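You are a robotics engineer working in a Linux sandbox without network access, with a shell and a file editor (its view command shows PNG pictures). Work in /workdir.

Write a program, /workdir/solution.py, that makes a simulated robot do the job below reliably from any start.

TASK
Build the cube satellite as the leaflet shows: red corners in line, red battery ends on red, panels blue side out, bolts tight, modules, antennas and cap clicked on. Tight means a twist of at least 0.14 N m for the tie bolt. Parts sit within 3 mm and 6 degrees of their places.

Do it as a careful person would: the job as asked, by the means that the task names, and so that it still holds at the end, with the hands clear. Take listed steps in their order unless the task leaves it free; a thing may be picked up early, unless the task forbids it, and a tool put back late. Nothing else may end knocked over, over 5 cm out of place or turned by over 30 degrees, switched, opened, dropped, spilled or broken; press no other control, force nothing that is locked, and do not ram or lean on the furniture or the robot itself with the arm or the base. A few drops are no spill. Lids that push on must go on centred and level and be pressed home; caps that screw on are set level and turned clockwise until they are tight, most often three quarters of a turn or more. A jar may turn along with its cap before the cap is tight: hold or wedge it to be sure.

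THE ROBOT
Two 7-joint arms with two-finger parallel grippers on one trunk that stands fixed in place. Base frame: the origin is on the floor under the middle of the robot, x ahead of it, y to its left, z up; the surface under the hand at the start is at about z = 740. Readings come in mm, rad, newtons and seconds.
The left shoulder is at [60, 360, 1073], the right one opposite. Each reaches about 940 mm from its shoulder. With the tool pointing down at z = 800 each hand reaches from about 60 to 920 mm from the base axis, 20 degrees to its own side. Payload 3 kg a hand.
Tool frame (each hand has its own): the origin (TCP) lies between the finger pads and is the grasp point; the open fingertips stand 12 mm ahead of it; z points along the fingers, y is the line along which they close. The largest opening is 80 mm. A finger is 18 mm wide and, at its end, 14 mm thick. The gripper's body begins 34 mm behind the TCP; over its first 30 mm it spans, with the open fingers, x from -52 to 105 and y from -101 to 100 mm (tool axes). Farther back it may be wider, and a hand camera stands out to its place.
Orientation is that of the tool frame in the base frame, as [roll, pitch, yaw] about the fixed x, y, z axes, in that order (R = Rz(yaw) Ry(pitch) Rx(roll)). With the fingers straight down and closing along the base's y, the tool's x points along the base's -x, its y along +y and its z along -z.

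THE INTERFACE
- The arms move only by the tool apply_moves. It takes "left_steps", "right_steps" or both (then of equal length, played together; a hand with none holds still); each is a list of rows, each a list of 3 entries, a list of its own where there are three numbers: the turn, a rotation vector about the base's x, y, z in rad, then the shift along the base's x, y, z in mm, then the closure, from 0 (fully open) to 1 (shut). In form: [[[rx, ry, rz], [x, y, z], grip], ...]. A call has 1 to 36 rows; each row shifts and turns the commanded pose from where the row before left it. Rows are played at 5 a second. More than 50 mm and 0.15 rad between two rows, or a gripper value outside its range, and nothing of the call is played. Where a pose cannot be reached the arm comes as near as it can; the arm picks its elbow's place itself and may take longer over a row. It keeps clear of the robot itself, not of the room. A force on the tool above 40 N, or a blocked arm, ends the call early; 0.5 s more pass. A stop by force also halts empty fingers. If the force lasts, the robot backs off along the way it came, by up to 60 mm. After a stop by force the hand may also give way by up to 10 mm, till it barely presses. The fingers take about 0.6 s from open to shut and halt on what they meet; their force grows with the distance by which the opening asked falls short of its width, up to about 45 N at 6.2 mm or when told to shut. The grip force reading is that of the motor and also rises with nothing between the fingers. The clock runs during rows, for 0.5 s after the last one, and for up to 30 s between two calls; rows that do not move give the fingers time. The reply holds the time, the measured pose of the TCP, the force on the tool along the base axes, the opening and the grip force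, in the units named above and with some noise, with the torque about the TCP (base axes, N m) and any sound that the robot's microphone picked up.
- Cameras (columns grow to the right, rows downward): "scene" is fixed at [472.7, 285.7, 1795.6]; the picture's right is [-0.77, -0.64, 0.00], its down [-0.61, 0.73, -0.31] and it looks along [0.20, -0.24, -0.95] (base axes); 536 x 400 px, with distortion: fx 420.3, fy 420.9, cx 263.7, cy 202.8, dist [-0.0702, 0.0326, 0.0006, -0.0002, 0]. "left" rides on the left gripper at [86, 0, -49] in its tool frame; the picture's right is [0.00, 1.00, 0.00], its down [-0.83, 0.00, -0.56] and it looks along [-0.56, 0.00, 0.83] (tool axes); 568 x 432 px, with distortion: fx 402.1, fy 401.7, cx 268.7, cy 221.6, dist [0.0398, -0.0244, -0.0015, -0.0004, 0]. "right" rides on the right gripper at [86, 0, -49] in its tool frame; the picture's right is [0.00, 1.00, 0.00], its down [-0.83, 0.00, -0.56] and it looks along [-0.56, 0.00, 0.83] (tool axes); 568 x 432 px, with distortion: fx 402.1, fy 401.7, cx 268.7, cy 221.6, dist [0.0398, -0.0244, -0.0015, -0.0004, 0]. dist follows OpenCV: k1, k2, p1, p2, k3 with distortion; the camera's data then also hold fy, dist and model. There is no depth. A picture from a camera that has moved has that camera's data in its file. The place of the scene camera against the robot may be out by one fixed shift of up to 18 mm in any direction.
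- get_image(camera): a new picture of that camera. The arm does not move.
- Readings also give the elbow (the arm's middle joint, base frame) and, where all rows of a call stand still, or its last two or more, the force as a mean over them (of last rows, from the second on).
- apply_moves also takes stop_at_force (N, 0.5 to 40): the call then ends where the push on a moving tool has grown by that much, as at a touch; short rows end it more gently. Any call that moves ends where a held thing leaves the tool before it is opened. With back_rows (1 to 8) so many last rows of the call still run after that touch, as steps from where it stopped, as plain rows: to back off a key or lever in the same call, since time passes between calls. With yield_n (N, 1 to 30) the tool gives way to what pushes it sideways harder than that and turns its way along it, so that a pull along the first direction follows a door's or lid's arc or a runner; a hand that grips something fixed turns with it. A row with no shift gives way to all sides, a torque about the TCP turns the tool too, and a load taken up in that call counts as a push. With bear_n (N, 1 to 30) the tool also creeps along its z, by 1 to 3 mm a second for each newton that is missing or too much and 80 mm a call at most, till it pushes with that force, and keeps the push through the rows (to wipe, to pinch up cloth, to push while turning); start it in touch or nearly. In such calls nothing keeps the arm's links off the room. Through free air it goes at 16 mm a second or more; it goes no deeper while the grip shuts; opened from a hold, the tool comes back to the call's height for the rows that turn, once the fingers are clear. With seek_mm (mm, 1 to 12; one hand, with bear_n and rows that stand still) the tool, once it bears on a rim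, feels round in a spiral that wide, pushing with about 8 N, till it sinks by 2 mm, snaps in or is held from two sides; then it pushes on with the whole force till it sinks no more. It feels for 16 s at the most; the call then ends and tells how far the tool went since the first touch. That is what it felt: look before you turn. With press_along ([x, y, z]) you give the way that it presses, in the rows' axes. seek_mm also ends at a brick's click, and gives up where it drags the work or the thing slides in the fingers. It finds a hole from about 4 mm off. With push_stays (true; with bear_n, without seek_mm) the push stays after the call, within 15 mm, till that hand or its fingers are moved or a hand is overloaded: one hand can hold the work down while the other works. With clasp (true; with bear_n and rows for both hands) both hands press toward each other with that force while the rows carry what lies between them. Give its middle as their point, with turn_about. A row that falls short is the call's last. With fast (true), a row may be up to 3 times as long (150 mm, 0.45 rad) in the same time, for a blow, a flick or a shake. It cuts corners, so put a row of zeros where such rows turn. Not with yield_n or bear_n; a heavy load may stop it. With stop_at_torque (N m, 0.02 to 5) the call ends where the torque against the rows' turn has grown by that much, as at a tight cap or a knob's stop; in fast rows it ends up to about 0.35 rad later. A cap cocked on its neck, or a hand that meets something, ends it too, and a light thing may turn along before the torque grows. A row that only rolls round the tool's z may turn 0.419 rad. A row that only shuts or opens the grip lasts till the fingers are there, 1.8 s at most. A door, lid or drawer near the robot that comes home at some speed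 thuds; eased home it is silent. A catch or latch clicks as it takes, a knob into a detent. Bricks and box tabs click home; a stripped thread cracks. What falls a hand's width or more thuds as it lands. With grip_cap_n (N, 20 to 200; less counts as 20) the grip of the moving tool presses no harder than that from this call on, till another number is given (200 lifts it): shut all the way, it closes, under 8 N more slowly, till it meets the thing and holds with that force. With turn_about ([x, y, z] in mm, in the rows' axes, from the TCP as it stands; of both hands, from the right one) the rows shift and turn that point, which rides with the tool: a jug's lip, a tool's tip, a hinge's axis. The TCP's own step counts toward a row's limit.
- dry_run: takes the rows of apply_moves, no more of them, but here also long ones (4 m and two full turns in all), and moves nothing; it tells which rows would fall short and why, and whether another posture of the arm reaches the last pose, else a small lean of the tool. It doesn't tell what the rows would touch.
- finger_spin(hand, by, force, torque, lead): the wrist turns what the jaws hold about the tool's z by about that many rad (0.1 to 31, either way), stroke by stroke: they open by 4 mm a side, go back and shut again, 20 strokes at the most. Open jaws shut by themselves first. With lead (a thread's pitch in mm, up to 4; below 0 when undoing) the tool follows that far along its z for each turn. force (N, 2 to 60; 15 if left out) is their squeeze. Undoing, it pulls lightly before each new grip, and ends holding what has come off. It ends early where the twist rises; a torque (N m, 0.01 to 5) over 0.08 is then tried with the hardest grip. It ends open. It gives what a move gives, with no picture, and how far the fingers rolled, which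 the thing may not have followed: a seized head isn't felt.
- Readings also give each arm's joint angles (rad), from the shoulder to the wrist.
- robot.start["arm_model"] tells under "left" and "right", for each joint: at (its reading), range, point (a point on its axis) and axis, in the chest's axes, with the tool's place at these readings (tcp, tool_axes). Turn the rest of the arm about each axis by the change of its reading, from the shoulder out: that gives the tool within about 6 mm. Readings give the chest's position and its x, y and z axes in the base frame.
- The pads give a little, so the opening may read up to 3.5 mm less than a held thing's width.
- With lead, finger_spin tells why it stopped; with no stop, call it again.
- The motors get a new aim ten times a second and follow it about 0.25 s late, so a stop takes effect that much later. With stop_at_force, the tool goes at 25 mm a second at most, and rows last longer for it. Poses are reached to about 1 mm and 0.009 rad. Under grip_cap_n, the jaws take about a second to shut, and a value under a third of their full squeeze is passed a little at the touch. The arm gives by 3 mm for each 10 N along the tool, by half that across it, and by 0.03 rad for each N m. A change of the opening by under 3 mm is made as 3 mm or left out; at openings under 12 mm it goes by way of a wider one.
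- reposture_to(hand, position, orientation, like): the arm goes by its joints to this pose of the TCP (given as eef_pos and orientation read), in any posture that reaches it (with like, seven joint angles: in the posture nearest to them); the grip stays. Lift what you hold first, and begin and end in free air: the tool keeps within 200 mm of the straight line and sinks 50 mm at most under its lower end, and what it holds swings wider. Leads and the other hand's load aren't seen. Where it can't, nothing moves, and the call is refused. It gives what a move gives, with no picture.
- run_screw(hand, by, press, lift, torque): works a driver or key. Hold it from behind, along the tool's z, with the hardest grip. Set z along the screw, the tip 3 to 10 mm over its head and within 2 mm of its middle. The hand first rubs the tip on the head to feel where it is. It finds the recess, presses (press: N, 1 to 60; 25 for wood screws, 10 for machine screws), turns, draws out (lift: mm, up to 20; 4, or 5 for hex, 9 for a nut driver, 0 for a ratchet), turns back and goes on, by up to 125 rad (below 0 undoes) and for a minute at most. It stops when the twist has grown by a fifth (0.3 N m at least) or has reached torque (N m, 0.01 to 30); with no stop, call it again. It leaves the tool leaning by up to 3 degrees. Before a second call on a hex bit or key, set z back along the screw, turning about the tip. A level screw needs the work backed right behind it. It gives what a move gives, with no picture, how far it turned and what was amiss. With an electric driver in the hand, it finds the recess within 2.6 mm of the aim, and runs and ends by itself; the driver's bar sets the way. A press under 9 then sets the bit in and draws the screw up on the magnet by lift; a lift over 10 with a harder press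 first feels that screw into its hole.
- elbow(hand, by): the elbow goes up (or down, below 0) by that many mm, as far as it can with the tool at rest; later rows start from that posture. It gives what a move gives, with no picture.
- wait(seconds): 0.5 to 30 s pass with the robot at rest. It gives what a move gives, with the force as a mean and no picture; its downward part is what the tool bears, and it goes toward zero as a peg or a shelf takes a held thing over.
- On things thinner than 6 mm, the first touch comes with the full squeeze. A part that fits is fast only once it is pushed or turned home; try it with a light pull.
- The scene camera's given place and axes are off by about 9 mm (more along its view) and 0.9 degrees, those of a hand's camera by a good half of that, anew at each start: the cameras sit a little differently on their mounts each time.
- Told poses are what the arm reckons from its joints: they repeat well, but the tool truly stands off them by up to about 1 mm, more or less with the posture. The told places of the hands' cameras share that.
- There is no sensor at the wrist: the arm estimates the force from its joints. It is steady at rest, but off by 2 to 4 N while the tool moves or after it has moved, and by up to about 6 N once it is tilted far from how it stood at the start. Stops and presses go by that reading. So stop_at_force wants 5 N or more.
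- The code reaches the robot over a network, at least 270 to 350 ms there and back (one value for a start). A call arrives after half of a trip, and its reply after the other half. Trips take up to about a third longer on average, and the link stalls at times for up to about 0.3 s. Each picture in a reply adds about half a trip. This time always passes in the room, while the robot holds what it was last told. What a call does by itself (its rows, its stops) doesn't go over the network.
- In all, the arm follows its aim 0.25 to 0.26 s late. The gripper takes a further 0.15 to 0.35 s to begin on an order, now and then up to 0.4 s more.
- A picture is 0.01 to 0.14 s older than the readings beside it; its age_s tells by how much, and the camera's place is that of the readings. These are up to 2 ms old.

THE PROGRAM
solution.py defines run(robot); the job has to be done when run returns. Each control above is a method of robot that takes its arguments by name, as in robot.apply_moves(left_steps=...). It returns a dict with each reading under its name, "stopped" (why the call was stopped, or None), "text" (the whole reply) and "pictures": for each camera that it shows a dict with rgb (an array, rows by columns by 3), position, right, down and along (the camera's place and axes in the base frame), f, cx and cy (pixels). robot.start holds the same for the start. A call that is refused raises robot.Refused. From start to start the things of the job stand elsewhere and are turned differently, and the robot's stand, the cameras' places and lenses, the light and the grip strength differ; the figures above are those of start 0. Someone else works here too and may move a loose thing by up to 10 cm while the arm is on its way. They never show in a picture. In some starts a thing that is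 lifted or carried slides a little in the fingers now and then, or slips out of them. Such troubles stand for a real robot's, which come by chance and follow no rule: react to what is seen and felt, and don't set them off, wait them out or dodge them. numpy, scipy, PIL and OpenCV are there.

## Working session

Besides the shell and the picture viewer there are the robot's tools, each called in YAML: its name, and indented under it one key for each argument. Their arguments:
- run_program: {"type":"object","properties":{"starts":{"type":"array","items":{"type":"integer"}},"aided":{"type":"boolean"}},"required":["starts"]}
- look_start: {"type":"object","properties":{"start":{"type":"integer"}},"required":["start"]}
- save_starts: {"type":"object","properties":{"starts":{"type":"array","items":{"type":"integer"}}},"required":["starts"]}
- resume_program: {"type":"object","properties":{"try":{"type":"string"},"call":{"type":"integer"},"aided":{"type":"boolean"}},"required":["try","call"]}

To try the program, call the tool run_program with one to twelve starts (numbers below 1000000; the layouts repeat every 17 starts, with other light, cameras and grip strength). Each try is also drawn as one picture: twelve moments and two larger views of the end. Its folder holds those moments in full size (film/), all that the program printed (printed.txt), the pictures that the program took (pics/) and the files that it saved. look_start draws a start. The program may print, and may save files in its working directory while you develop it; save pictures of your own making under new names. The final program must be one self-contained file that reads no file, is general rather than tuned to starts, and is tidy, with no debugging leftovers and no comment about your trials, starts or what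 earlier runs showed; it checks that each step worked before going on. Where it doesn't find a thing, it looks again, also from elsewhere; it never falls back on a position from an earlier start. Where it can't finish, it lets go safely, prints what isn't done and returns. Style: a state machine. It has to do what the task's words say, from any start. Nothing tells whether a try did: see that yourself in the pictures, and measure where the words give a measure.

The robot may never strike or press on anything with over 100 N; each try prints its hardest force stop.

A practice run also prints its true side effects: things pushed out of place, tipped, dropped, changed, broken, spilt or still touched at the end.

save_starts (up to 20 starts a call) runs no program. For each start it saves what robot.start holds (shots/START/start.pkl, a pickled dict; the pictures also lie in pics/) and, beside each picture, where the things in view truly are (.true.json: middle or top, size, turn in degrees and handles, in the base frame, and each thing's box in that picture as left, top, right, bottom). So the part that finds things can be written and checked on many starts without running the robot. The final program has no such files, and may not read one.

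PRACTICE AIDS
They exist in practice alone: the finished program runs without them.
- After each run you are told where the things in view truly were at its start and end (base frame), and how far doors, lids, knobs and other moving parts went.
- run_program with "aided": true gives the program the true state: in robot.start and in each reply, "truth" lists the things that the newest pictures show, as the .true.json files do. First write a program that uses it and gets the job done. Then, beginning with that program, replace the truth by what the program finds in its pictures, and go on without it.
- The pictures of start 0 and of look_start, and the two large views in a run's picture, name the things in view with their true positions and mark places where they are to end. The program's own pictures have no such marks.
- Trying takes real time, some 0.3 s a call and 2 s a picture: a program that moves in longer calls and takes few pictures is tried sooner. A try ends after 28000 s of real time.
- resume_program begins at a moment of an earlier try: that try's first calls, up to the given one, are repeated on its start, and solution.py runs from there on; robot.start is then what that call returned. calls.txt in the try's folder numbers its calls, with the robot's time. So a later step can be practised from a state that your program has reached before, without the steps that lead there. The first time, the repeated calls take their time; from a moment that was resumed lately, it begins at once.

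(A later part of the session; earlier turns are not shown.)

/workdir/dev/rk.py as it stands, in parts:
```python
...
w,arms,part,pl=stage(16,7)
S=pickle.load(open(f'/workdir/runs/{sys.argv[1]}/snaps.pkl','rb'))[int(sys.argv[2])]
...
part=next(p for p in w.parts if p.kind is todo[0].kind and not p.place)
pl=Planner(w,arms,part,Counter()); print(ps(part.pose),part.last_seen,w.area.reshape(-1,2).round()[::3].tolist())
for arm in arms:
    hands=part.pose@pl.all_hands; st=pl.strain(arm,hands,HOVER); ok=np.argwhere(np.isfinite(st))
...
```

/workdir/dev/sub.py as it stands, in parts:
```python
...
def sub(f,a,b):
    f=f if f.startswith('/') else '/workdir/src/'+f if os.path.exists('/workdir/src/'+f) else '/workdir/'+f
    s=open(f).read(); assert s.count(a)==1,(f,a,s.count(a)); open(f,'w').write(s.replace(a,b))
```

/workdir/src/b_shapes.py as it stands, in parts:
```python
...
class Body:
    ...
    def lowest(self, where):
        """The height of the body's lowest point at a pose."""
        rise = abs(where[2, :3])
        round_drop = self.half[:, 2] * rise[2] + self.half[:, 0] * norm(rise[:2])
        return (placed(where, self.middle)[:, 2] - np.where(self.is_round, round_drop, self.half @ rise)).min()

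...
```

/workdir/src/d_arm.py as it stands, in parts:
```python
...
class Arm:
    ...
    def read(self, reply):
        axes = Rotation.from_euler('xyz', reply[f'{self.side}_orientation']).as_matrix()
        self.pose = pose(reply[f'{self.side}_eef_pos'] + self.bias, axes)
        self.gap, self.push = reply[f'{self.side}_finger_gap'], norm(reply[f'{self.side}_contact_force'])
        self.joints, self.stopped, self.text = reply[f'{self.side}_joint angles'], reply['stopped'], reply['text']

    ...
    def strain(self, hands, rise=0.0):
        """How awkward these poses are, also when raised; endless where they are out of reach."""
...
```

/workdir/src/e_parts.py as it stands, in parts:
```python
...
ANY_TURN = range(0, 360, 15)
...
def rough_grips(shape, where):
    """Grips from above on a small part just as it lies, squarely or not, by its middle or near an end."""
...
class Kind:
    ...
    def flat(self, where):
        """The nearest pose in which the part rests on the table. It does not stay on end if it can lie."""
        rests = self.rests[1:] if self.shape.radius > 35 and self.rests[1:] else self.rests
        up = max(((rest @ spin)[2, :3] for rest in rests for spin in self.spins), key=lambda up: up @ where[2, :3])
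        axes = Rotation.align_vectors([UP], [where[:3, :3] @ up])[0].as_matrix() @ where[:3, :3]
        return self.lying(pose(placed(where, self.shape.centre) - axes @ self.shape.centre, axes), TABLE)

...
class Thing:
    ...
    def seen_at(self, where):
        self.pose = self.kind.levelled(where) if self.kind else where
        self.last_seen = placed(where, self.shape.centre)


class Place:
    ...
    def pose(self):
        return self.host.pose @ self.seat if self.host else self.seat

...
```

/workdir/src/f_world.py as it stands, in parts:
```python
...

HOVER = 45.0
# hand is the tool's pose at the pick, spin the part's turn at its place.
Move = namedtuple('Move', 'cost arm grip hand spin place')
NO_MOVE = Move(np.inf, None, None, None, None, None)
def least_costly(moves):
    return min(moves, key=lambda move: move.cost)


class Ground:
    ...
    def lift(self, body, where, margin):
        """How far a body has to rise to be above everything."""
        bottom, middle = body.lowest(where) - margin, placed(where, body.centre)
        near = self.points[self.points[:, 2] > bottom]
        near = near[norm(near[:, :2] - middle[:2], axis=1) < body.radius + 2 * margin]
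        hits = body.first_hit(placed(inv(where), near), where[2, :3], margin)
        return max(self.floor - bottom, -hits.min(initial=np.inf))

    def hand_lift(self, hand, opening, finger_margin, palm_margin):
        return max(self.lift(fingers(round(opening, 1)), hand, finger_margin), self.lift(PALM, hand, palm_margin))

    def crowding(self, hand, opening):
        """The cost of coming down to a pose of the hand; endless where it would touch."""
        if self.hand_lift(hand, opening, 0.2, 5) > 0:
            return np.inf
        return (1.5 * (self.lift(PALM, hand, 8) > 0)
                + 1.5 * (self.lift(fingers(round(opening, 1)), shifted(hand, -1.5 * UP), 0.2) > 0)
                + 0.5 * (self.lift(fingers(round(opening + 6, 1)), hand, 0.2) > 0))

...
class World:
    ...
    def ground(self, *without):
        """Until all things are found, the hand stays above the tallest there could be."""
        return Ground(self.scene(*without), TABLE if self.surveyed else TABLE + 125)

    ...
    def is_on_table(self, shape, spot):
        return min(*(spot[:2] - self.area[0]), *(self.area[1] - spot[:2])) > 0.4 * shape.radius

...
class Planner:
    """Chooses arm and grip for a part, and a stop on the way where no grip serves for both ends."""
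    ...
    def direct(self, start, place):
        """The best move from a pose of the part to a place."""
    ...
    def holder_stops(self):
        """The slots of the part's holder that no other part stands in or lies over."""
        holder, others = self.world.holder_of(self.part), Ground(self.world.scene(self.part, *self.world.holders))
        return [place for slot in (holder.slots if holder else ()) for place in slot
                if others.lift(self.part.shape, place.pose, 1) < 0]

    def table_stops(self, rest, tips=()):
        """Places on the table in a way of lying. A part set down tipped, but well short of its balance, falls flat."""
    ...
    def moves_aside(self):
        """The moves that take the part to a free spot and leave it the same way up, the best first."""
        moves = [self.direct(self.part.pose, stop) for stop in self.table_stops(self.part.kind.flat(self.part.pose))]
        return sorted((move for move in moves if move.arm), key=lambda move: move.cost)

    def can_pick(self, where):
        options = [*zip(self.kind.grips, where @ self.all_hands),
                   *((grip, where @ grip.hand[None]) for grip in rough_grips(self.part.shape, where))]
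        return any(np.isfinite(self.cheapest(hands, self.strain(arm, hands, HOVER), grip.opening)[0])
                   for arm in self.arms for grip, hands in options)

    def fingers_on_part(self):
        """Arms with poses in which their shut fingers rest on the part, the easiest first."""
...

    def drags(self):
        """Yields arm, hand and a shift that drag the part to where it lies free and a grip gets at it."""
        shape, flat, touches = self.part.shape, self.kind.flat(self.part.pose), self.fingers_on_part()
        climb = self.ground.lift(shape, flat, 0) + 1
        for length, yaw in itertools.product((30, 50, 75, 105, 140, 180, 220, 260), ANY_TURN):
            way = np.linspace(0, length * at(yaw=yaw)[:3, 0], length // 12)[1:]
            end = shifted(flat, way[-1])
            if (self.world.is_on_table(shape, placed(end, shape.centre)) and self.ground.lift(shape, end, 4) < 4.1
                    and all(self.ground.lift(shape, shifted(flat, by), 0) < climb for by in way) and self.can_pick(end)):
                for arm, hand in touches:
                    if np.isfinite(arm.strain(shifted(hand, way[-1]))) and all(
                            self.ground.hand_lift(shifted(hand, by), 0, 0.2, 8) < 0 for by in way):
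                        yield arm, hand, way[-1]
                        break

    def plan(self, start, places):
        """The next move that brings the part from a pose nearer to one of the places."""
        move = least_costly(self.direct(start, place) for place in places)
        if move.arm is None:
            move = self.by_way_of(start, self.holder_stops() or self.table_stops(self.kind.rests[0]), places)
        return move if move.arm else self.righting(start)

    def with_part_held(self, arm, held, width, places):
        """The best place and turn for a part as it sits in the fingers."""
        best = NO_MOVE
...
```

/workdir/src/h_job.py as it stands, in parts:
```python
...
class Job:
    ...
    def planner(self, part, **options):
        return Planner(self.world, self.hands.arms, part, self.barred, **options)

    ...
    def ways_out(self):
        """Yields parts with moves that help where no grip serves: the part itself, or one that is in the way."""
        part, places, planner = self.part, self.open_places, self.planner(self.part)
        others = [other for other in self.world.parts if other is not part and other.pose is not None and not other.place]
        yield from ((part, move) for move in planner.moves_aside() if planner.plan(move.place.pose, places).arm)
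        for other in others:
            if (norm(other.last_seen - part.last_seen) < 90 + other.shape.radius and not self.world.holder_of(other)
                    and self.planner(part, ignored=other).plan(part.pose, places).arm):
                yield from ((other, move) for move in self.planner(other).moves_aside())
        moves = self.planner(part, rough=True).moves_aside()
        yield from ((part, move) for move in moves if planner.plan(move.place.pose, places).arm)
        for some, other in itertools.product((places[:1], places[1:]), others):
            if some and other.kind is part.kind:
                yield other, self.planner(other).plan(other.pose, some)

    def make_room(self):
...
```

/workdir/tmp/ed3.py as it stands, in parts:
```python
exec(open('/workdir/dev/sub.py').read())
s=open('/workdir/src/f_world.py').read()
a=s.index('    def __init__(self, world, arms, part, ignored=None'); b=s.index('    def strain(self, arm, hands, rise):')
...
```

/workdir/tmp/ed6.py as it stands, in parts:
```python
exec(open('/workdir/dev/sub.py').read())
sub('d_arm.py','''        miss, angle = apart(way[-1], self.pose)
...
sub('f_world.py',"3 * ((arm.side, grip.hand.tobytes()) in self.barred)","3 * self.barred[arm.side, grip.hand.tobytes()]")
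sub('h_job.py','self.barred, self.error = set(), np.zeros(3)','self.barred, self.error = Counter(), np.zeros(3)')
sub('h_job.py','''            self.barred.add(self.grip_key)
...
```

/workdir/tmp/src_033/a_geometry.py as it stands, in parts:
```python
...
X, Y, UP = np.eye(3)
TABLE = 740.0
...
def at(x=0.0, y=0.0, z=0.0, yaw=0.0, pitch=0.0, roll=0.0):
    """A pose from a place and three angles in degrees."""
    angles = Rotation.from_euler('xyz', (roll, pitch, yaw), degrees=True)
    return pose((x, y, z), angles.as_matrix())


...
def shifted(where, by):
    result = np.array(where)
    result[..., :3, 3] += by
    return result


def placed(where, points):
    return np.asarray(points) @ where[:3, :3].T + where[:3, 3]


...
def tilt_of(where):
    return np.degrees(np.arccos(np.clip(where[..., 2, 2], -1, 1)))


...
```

View /workdir/tmp/m.png

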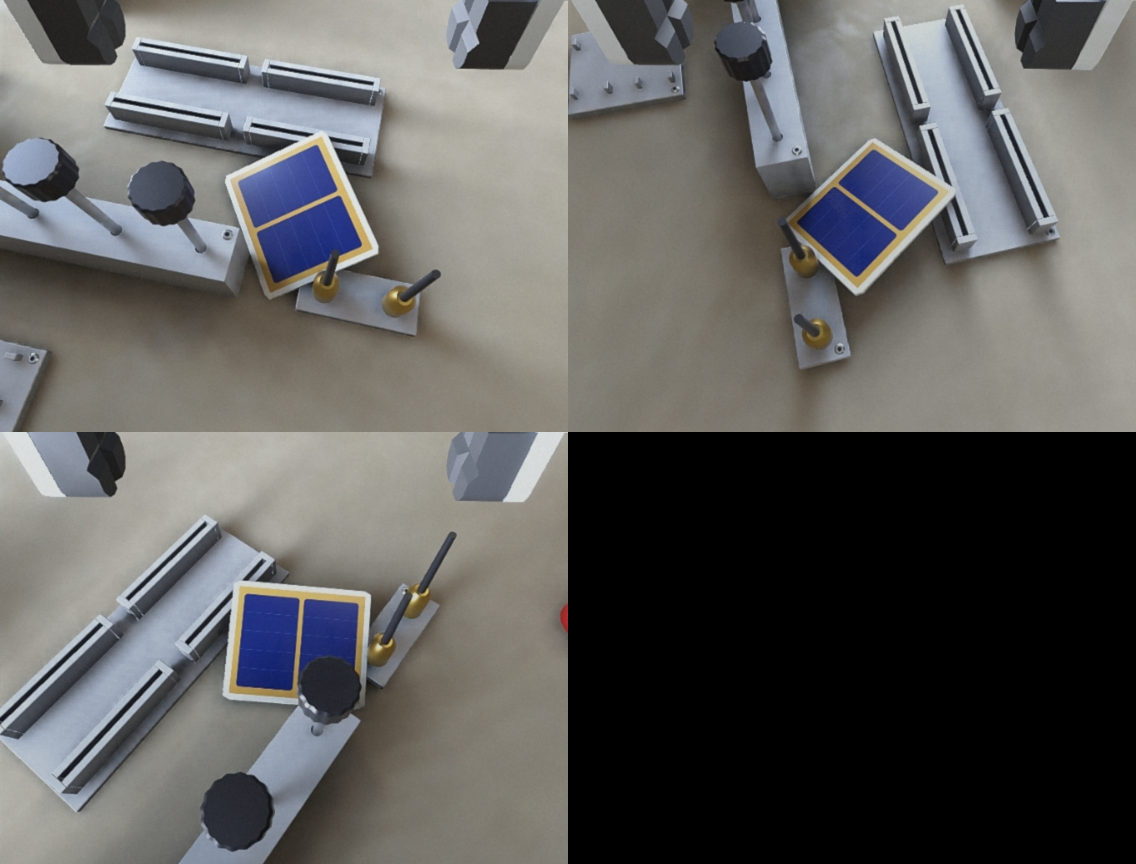

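```bash
cd /workdir; cat > tmp/a.py <<'E'
src=open('/workdir/dev/rk.py').read(); exec(src[:src.index("for arm in arms")])
w.area=S['area']; print(w.area)
self=pl; shape, flat, touches = self.part.shape, self.kind.flat(self.part.pose), self.fingers_on_part()
climb = self.ground.lift(shape, flat, 0) + 1; print('climb',climb,[h[:3,0].round(1) for a,h in touches][:17])
for length in (75,105,140,180):
  for yaw in range(-120,1,15):
    way = np.linspace(0, length * at(yaw=yaw)[:3, 0], length // 12)[1:]
    end = shifted(flat, way[-1])
    print(length,yaw,'table',self.world.is_on_table(shape, placed(end, shape.centre)),'endlift %.0f'%self.ground.lift(shape, end, 4),'path %.0f'%max(self.ground.lift(shape, shifted(flat, by), 0) for by in way),'pick',self.can_pick(end) if self.ground.lift(shape, end, 4)<4.1 else '-','hand %.0f'%min(max(self.ground.hand_lift(shifted(hand, by), 0, 0.2, 8) for by in way) for arm,hand in touches))
E
python3 tmp/a.py 036_start43 353
```

```text
(805 -198 755 y-41 t94) [ 770.48 -221.26  752.2 ] [[570.0, -435.0]]
[[ 566.97 -458.51]
 [ 915.2   539.42]]
climb 45.37741943224645 [array([-1. ,  0. ,  0.3]), array([ 1. , -0. , -0.3]), array([ 1. , -0.3, -0. ]), array([-0.9,  0.2,  0.3]), array([ 1. , -0. , -0.3]), array([-0.9,  0.2,  0.3]), array([-1. ,  0. ,  0.3]), array([-1. ,  0. ,  0.3]), array([ 0.9, -0.3, -0.3]), array([ 0.9, -0.3, -0.3]), array([ 1. , -0. , -0.3]), array([-0.9,  0.2,  0.3]), array([ 0.8, -0.5, -0.3]), array([ 1. , -0. , -0.3]), array([ 0.9, -0.3, -0.3]), array([-1. ,  0. ,  0.3]), array([ 1. , -0. , -0.3])]
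75 -120 table True endlift 85 path 81 pick - hand 1
75 -105 table True endlift 84 path 81 pick - hand -4
75 -90 table True endlift 84 path 81 pick - hand -22
75 -75 table True endlift 32 path 81 pick - hand -22
75 -60 table True endlift 24 path 28 pick - hand -22
75 -45 table True endlift 24 path 20 pick - hand -22
75 -30 table True endlift 24 path 20 pick - hand -22
75 -15 table True endlift 24 path 20 pick - hand -22
75 0 table True endlift 24 path 20 pick - hand -22
105 -120 table True endlift 84 path 81 pick - hand 1
105 -105 table True endlift 84 path 81 pick - hand -4
105 -90 table True endlift 8 path 81 pick - hand -22
105 -75 table True endlift 4 path 81 pick True hand -22
105 -60 table True endlift 8 path 28 pick - hand -22
105 -45 table True endlift 24 path 20 pick - hand -22
105 -30 table True endlift 24 path 20 pick - hand -22
105 -15 table True endlift 24 path 20 pick - hand -22
105 0 table True endlift 24 path 20 pick - hand -22
140 -120 table True endlift 20 path 81 pick - hand 1
140 -105 table True endlift 4 path 81 pick True hand -4
140 -90 table True endlift 4 path 81 pick True hand -22
140 -75 table True endlift 4 path 81 pick True hand -22
140 -60 table True endlift 4 path 28 pick True hand -22
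140 -45 table True endlift 4 path 20 pick True hand -22
140 -30 table True endlift 21 path 20 pick - hand -22
140 -15 table False endlift 24 path 20 pick - hand -22
140 0 table False endlift 24 path 20 pick - hand -22
180 -120 table True endlift 20 path 81 pick - hand 1
180 -105 table True endlift 4 path 81 pick True hand -4
180 -90 table True endlift 4 path 81 pick True hand -22
180 -75 table True endlift 4 path 81 pick True hand -22
180 -60 table True endlift 4 path 28 pick True hand -22
180 -45 table False endlift 4 path 20 pick True hand -22
180 -30 table False endlift 4 path 20 pick False hand -22
180 -15 table False endlift 4 path 20 pick False hand -22
180 0 table False endlift 4 path 20 pick False hand -22
```

```bash
cd /workdir; cat > tmp/a.py <<'E'
src=open('/workdir/dev/rk.py').read(); exec(src[:src.index("for arm in arms")])
w.area=S['area']
self=pl; shape, flat, touches = self.part.shape, self.kind.flat(self.part.pose), self.fingers_on_part()
way = np.linspace(0, 140 * at(yaw=-60)[:3, 0], 140 // 12)[1:]
end=shifted(flat,way[-1]); print(self.ground.lift(shape, end, 4), shape.lowest(end), end)
for arm,hand in touches[:5]: print(arm.strain(shifted(hand, way[-1])),max(self.ground.hand_lift(shifted(hand, by), 0, 0.2, 8) for by in way))
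print(next(pl.drags(),None))
E
python3 tmp/a.py 036_start43 353; grep -n "def lowest" -A5 src/b_shapes.py
```

```text
(805 -198 755 y-41 t94) [ 770.48 -221.26  752.2 ] [[570.0, -435.0]]
4.0 740.0 [[  -0.      0.54   -0.84  875.25]
 [  -0.     -0.84   -0.54 -320.03]
 [  -1.      0.      0.    741.1 ]
 [   0.      0.      0.      1.  ]]
inf 3.808124324313546
inf 0.7022901707447993
0.7492179534268377 11.298329595509449
inf -2.5058628749602896
inf -17.405661567745028
None
94:    def lowest(self, where):
95-        """The height of the body's lowest point at a pose."""
96-        rise = abs(where[2, :3])
97-        round_drop = self.half[:, 2] * rise[2] + self.half[:, 0] * norm(rise[:2])
98-        return (placed(where, self.middle)[:, 2] - np.where(self.is_round, round_drop, self.half @ rise)).min()
99-
```

```bash
cd /workdir; cat > tmp/e.py <<'E'
exec(open('/workdir/dev/sub.py').read())
s=open('/workdir/src/f_world.py').read()
a=s.index("    def drags(self):"); b=s.index("    def plan(self")
s=s[:a]+'''    def drags(self):
        """Yields arm, hand and a shift that drag the part to where a grip gets at it, or at least to more room."""
        shape, flat, touches = self.part.shape, self.kind.flat(self.part.pose), self.fingers_on_part()
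        climb, tall = self.ground.lift(shape, flat, 0) + 1, self.ground.points[self.ground.points[:, 2] > TABLE + 36]

        def is_free(end):
            return self.ground.lift(shape, end, 4) < 4.1 and self.can_pick(end)

        def has_more_room(end):
            before, after = (norm((tall - placed(where, shape.centre))[:, :2], axis=1).min() for where in (flat, end))
            return after > before + 35

        for helps, length, yaw in itertools.product((is_free, has_more_room), DRAG_LENGTHS, ANY_TURN):
            way = np.linspace(0, length * at(yaw=yaw)[:3, 0], length // 12)[1:]
            end = shifted(flat, way[-1])
            if (self.world.is_on_table(shape, placed(end, shape.centre)) and helps(end)
                    and all(self.ground.lift(shape, shifted(flat, by), 0) < climb for by in way)):
                for arm, hand in touches:
                    if np.isfinite(arm.strain(shifted(hand, way[-1]))) and all(
                            self.ground.hand_lift(shifted(hand, by), 0, 0.2, 8) < 0 for by in way):
                        yield arm, hand, way[-1]
                        break

'''+s[b:]
s=s.replace("HOVER = 45.0\n","HOVER = 45.0\nDRAG_LENGTHS = (30, 50, 75, 105, 140, 180, 220, 260)\n")
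open('/workdir/src/f_world.py','w').write(s)
E
python3 tmp/e.py; cat > tmp/a.py <<'E'
src=open('/workdir/dev/rk.py').read(); exec(src[:src.index("for arm in arms")])
w.area=S['area']
import time
for k in range(4):
    t=time.time(); pl=Planner(w,arms,part,Counter()); m=pl.plan(part.pose,places)
    if m.arm: print('plan',m.cost); break
    a=[m for m in pl.moves_aside() if pl.plan(m.place.pose,places).arm]
    if a: print('aside',a[0].cost); break
    d=next(pl.drags(),None); print(d and (d[0].side,d[1][:3,3],d[2]),time.time()-t)
    if d is None: break
    T=shifted(part.kind.flat(part.pose),d[2]); part.seen_at(shifted(T,UP*pl.ground.lift(part.shape,T,0))); print(part.last_seen)
E
python3 tmp/a.py 036_start43 353; cat dev/drop2.py; sed -n '1,52p;70,200p' dev/hooks.py | cut -c1-210 | grep -n "give_up\|set_aside\|SKIPPED\|drag\|def \|hook" | cut -c1-200
```

```text
(805 -198 755 y-41 t94) [ 770.48 -221.26  752.2 ] [[570.0, -435.0]]
('right', array([ 765.03, -252.26,  774.68]), array([ 35.36, -35.36,   0.  ])) 2.3164308071136475
[ 805.84 -256.62  761.23]
('right', array([ 797.8 , -287.18,  774.35]), array([-19.41, -72.44,   0.  ])) 3.197479009628296
[ 786.42 -329.06  741.12]
('right', array([ 762.34, -321.77,  754.24]), array([30.,  0.,  0.])) 3.482384204864502
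[ 816.42 -329.06  741.12]
('right', array([ 792.34, -321.77,  754.24]), array([30.,  0.,  0.])) 4.084510564804077
[ 846.42 -329.06  741.12]
def forced(s, n, nxt):
    if n == 'give_up' and s.todo and DEV.get('skip', True):
        NOW.setdefault('mishaps', []).append('SKIPPED ' + s.todo[0].kind.name); s.part.place = s.todo.pop(0); s.part.fast = True; s.tries = 0; s.held = None
        if s.part.pose is None: s.part.last_seen = None
        return s.choose
    if n == 'pick' and s.held is not None and not getattr(s.part, 'dropped', 0):
        s.part.dropped = 1
        rng = NOW.setdefault('rng', np.random.default_rng(int(abs(s.arm.mount[0, 3]) * 1e4) + DEV.get('seed', 0)))
        if rng.random() < DEV['p'].get(s.part.name, 0): NOW['fuse'] = int(rng.integers(*DEV.get('rows', (4, 42))))
    if n == 'align': NOW['fuse'] = None
    return nxt
_call = Arm.call
def call(arm, control, **kw):
    rows = kw.get(arm.side + '_steps')
    if control == 'apply_moves' and NOW.get('fuse') is not None:
        if NOW['fuse'] < len(rows):
            s = NOW['job']; k = NOW['fuse']; NOW['fuse'] = None; rows = rows[:k + 2]
            for r in rows[k:]: r[2] = 1 - min(s.move.grip.width + 12, OPEN) / OPEN
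            _call(arm, control, **{arm.side + '_steps': rows}); arm.aim = arm.pose; arm.jaws(min(s.move.grip.width + 12, OPEN)); arm.opening = 0
            P('  FORCED DROP', ps(arm.pose @ s.held)); raise Slip('forced')
        NOW['fuse'] -= len(rows)
    _call(arm, control, **kw)
Arm.call = call
3:# ---- development hooks
7:def P(*a): print(*a, file=OUT, flush=True)
8:def ps(T): return 'None' if T is None else '(%.1f %.1f %.1f y%.1f t%.1f)' % (*T[:3, 3], yaw_of(T), tilt_of(T))
9:def hs(T): return '(%.1f %.1f %.1f y%.0f l%.0f)' % (*T[:3, 3], np.degrees(np.arctan2(-T[1, 0] - T[0, 1], T[1, 1] - T[0, 0])), (180 - tilt_of(T)) * -np.sign(T[2, 0] * -1 or 1))
10:def name_of(shape):
16:    def __init__(s, robot): s.robot, s.start, s.Refused = robot, robot.start, robot.Refused
17:    def __getattr__(s, name):
18:        def f(**kw):
34:def look(s):
39:def logged(name):
41:    def f(pictures, shape, where, scene, *a, **kw):
57:def step(s, state):
74:    if n == 'drag': P('  dragged to', s.part.last_seen)
91:def run(robot):
```

```bash
cd /workdir; cat > tmp/a.py <<'E'
src=open('/workdir/dev/rk.py').read(); exec(src[:src.index("for arm in arms")])
w.area=S['area']
T=part.kind.flat(part.pose); part.seen_at(shifted(T,np.array([816,-329,741.1])-placed(T,part.shape.centre)))
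pl=Planner(w,arms,part,Counter())
print(pl.spots,len(pl.moves_aside()),len(pl.holder_stops()))
for arm in arms:
    hands=part.pose@pl.all_hands; st=pl.strain(arm,hands,HOVER)
    print(arm.side,[(int(k),round(float(st[k,j]),1),round(180-float(tilt_of(hands[k,j]))),pl.ground.crowding(hands[k,j],79)) for k,j in np.argwhere(np.isfinite(st)) if np.isfinite(pl.ground.crowding(hands[k,j],79))])
print([ (round(g.width),(part.pose@g.hand)[:3,3].round()) for g in rough_grips(part.shape,part.pose)][:3])
for st in pl.table_stops(part.kind.flat(part.pose)):
    print(placed(st.pose,part.shape.centre)[:2].round(),np.degrees(np.arctan2(st.pose[1,2],st.pose[0,2])).round(),'%.1f %.1f'%(pl.direct(part.pose,st).cost,pl.plan(st.pose,places).cost),end=' | ')
E
python3 tmp/a.py 036_start43 353
```

```text
(805 -198 755 y-41 t94) [ 770.48 -221.26  752.2 ] [[570.0, -435.0]]
[array([606.97, 261.49]), array([706.97, 301.49]), array([606.97, 101.49]), array([ 606.97, -238.51])] 20 8
left []
right [(102, 0.6, 0, np.float64(1.5)), (103, 0.3, 15, np.float64(1.5)), (116, 0.0, 0, np.float64(1.5)), (117, 0.3, 15, np.float64(1.5)), (123, 0.0, 0, np.float64(1.5)), (125, 1.5, 15, np.float64(1.5)), (130, 0.0, 0, np.float64(1.5)), (131, 0.3, 15, np.float64(3.0)), (137, 0.0, 0, np.float64(1.5)), (138, 0.3, 15, np.float64(3.0))]
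[]
[607. 261.] -147.0 7.3 inf | [607. 261.] -102.0 7.8 inf | [607. 261.] -57.0 inf inf | [607. 261.] -12.0 inf inf | [607. 261.] 33.0 7.3 inf | [607. 261.] 78.0 7.8 inf | [607. 261.] 123.0 inf inf | [607. 261.] 168.0 inf inf | [707. 301.] -147.0 inf inf | [707. 301.] -102.0 inf inf | [707. 301.] -57.0 inf inf | [707. 301.] -12.0 inf inf | [707. 301.] 33.0 inf inf | [707. 301.] 78.0 inf inf | [707. 301.] 123.0 inf inf | [707. 301.] 168.0 inf inf | [607. 101.] -147.0 4.0 inf | [607. 101.] -102.0 4.1 inf | [607. 101.] -57.0 4.3 inf | [607. 101.] -12.0 4.0 inf | [607. 101.] 33.0 4.0 inf | [607. 101.] 78.0 4.1 inf | [607. 101.] 123.0 4.3 inf | [607. 101.] 168.0 4.0 inf | [ 607. -239.] -147.0 4.0 inf | [ 607. -239.] -102.0 4.1 inf | [ 607. -239.] -57.0 4.1 inf | [ 607. -239.] -12.0 4.0 inf | [ 607. -239.] 33.0 4.0 inf | [ 607. -239.] 78.0 4.1 inf | [ 607. -239.] 123.0 4.1 inf | [ 607. -239.] 168.0 4.0 inf | 
```

```bash
cd /workdir; cat > tmp/e.py <<'E'
exec(open('/workdir/dev/sub.py').read())
sub('f_world.py','''    def can_pick(self, where):''','''    def turning_over(self):
        """The move that stands a lying panel on the table so that it falls on the side that is up now."""
        stops = self.table_stops(at(pitch=8 * np.sign(self.part.pose[2, 0])))
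        return least_costly([NO_MOVE] + [self.direct(self.part.pose, stop) for stop in stops])

    def can_pick(self, where):''')
sub('h_job.py','''        for some, other in itertools.product((places[:1], places[1:]), others):
            if some and other.kind is part.kind:
                yield other, self.planner(other).plan(other.pose, some)
''','''        if part.name == 'panel' and abs(part.pose[2, 0]) > 0.7:
            yield part, planner.turning_over()
        for some, other in itertools.product((places[:1], places[1:]), others):
            if some and other.kind is part.kind:
                yield other, self.planner(other).plan(other.pose, some)
''')
E
python3 tmp/e.py; cat > tmp/a.py <<'E'
src=open('/workdir/dev/rk.py').read(); exec(src[:src.index("for arm in arms")])
w.area=S['area']
T=part.kind.flat(part.pose); part.seen_at(shifted(T,np.array([816,-329,741.1])-placed(T,part.shape.centre)))
pl=Planner(w,arms,part,Counter()); m=pl.turning_over(); print(m.cost)
for p in ((606,-238),(606,100)):
  for yaw in range(0,180,45):
    T2=at(*p,741.1,yaw)@pose(axes=T[:3,:3]); part.seen_at(shifted(T2,np.array([*p,741.1])-placed(T2,part.shape.centre)))
    pl=Planner(w,arms,part,Counter()); m=pl.turning_over()
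    if m.arm: 
        put=m.place.pose@m.spin; print(p,yaw,m.arm.side,round(m.cost,1),'normal up before %.2f after %.2f'%(part.pose[2,0],put[2,0]), put[:3,3].round(), pl.plan(part.kind.flat(m.place.pose),places).cost)
    else: print(p,yaw,None)
E
python3 tmp/a.py 036_start43 353; cat dev/mc2.py
```

```text
(805 -198 755 y-41 t94) [ 770.48 -221.26  752.2 ] [[570.0, -435.0]]
inf
(606, -238) 0 None
(606, -238) 45 right 9.7 normal up before -1.00 after 0.14 [613. 261. 740.] 8.508888908407647
(606, -238) 90 right 9.6 normal up before -1.00 after 0.14 [601. 261. 822.] 8.508888908407647
(606, -238) 135 right 9.6 normal up before -1.00 after 0.14 [601. 261. 822.] 8.508888908407647
(606, 100) 0 left 9.6 normal up before -1.00 after 0.14 [613. 261. 740.] 8.508888908407647
(606, 100) 45 left 9.5 normal up before -1.00 after 0.14 [613. 261. 740.] 8.508888908407647
(606, 100) 90 right 9.6 normal up before -1.00 after 0.14 [601. 261. 822.] 8.508888908407647
(606, 100) 135 left 9.6 normal up before -1.00 after 0.14 [601. 261. 822.] 8.508888908407647
"""mc2.py panel|bolt n seed: recovery from settled poses in the clutter"""
src=open('/workdir/dev/mc.py').read(); exec(src[:src.rindex("if __name__")])
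from scipy.optimize import minimize
def settle(w,part,T):
    g=w.ground(part); c=placed(T,part.shape.centre)
    def po(x):
        R=turn([x[0],x[1],0])@T[:3,:3]; Q=pose(c-R@part.shape.centre,R); Q=part.kind.lying(Q,TABLE); return shifted(Q,UP*g.lift(part.shape,Q,0))
    best=min((minimize(lambda x:placed(po(x),part.shape.centre)[2],x0,method='Nelder-Mead',options=dict(xatol=.004,fatol=.05,initial_simplex=x0+np.array([[0,0],[.15,0],[0,.15]]))) for x0 in np.array([[0,0],[.3,0],[-.3,0],[0,.3],[0,-.3]])),key=lambda r:r.fun)
    return po(best.x)
def fall(w,part,pl,rng):
    a,b=part.last_seen,pl.pose[:3,3]
    while True:
        c=np.array([630,rng.uniform(a[1],b[1]),0]) if len(sys.argv)<5 else np.array([rng.uniform(630,a[0]),a[1],0]) if sys.argv[4]=='out' else np.array([rng.uniform(630,b[0]),b[1],0])
        c=c+np.r_[rng.normal(0,30,2),0]; c[0]=max(c[0],570)
        R=at(yaw=rng.uniform(0,360))@part.kind.rests[rng.integers(1,len(part.kind.rests))]
        T=settle(w,part,shifted(R,c-placed(R,part.shape.centre))); z=placed(T,part.shape.centre)[2]
        if (part.shape.lowest(T)<TABLE+1 or z<765 or norm(c[:2]-(770,100))<25) and c[0]<890: return T
def chain(w,arms,part,pl,rng):
    log=[]; part0=part
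    for k in range(9):
        todo=[p for p in w.places if p.kind is pl.kind and p not in [q.place for q in w.parts]]
        part=part0; mv=Planner(w,arms,part,Counter()).plan(part.pose,todo); how=''
        if mv.arm is None:
            j=Job.__new__(Job); j.world=w; j.part=part; j.todo=todo; j.barred=Counter(); j.hands=type('H',(),dict(arms=arms))
            part,mv=next((x for x in j.ways_out() if x[1].arm),(part,NO_MOVE)); how='aside '+('rough ' if mv.grip and mv.grip.rough else '')+('other ' if part is not part0 else '')
        if mv.arm is None:
            d=next(Planner(w,arms,part,Counter()).drags(),None)
            if d is None: return False,log
            part.seen_at(shifted(part.kind.flat(part.pose),d[2])); log.append('drag %s'%d[2][:2].round()); continue
        if mv.place in todo and part is not part0: part.seen_at(mv.place.pose); part.place=mv.place; log.append('other'); continue
        if mv.place in todo: return True,log+['final l%.0f>%.0f'%(180-tilt_of(mv.hand),180-tilt_of(mv.place.pose@mv.spin@inv(part.pose)@mv.hand))]
        part.seen_at(mv.place.pose@mv.spin)
        if not mv.place.host: part.seen_at(part.kind.flat(part.pose))
        log.append(how+('holder' if mv.place.host else ps(part.pose)))
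    return False,log
name,n=sys.argv[1],int(sys.argv[2]); rng=np.random.default_rng(int(sys.argv[3])); bad=0
for k in range(n):
    w,arms,part,pl=stage(k%17,dict(panel=7,bolt=12)[name]+rng.integers(4)); part.seen_at(fall(w,part,pl,rng)); T=part.pose; t=time.time()
    ok,log=chain(w,arms,part,pl,rng); bad+=not ok
    print('ok  ' if ok else 'FAIL',w.places.index(pl),placed(T,part.shape.centre).round(0),'up',T[2,:3].round(2),'dir %.0f'%np.degrees(np.arctan2(T[1,2],T[0,2])),log,'%.0fs'%(time.time()-t),flush=True)
print('failed',bad,'of',n)
```

```bash
cd /workdir; ls; ls src dev; wc -l src/*; awk 'length>120 {print FILENAME": "FNR": "length}' src/*.py
```

```text
dev
pics
runs
shots
solution.py
src
start0
tmp
dev:
a1.py
all.sh
arm0.py
ba1.py
ba2.py
base.py
build.py
c1.py
c2.py
c3.py
cal.py
cam.py
crop.py
d1.py
dl.py
dr.py
drop.txt
drop2.py
e1.py
e2.py
e3.py
e4.py
e5.py
f1.py
fi.py
g0.py
g1.py
g2.py
g3.py
h1.py
h2.py
he_left.npy
he_right.npy
hooks.py
i1.py
i2.py
i3.py
i4.py
i5.py
i6.py
i7.py
i8.py
i9.py
ih.py
l1.py
l2.py
lg.py
lo.py
log.py
m1.py
m2.py
mc.py
mc2.py
mk27.py
mock.py
mont.py
nom.py
p1.py
pc.py
ps.py
pv.py
r.py
rk.py
sh.py
sl.py
snap.py
sub.py
t.py
t1.py
t2.py
t3.py
t4.py
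t6.py
vis0.py
x1.py
x2.py
x3.py
x4.py
x5.py
x6.py
x7.py
x8.py
x9.py

src:
a_geometry.py
b_shapes.py
c_vision.py
d_arm.py
e_parts.py
f_world.py
g_hands.py
h_job.py
    88 src/a_geometry.py
   260 src/b_shapes.py
   397 src/c_vision.py
   165 src/d_arm.py
   199 src/e_parts.py
   333 src/f_world.py
    61 src/g_hands.py
   601 src/h_job.py
  2104 total
src/e_parts.py: 57: 123
src/f_world.py: 277: 124
src/h_job.py: 237: 122
```

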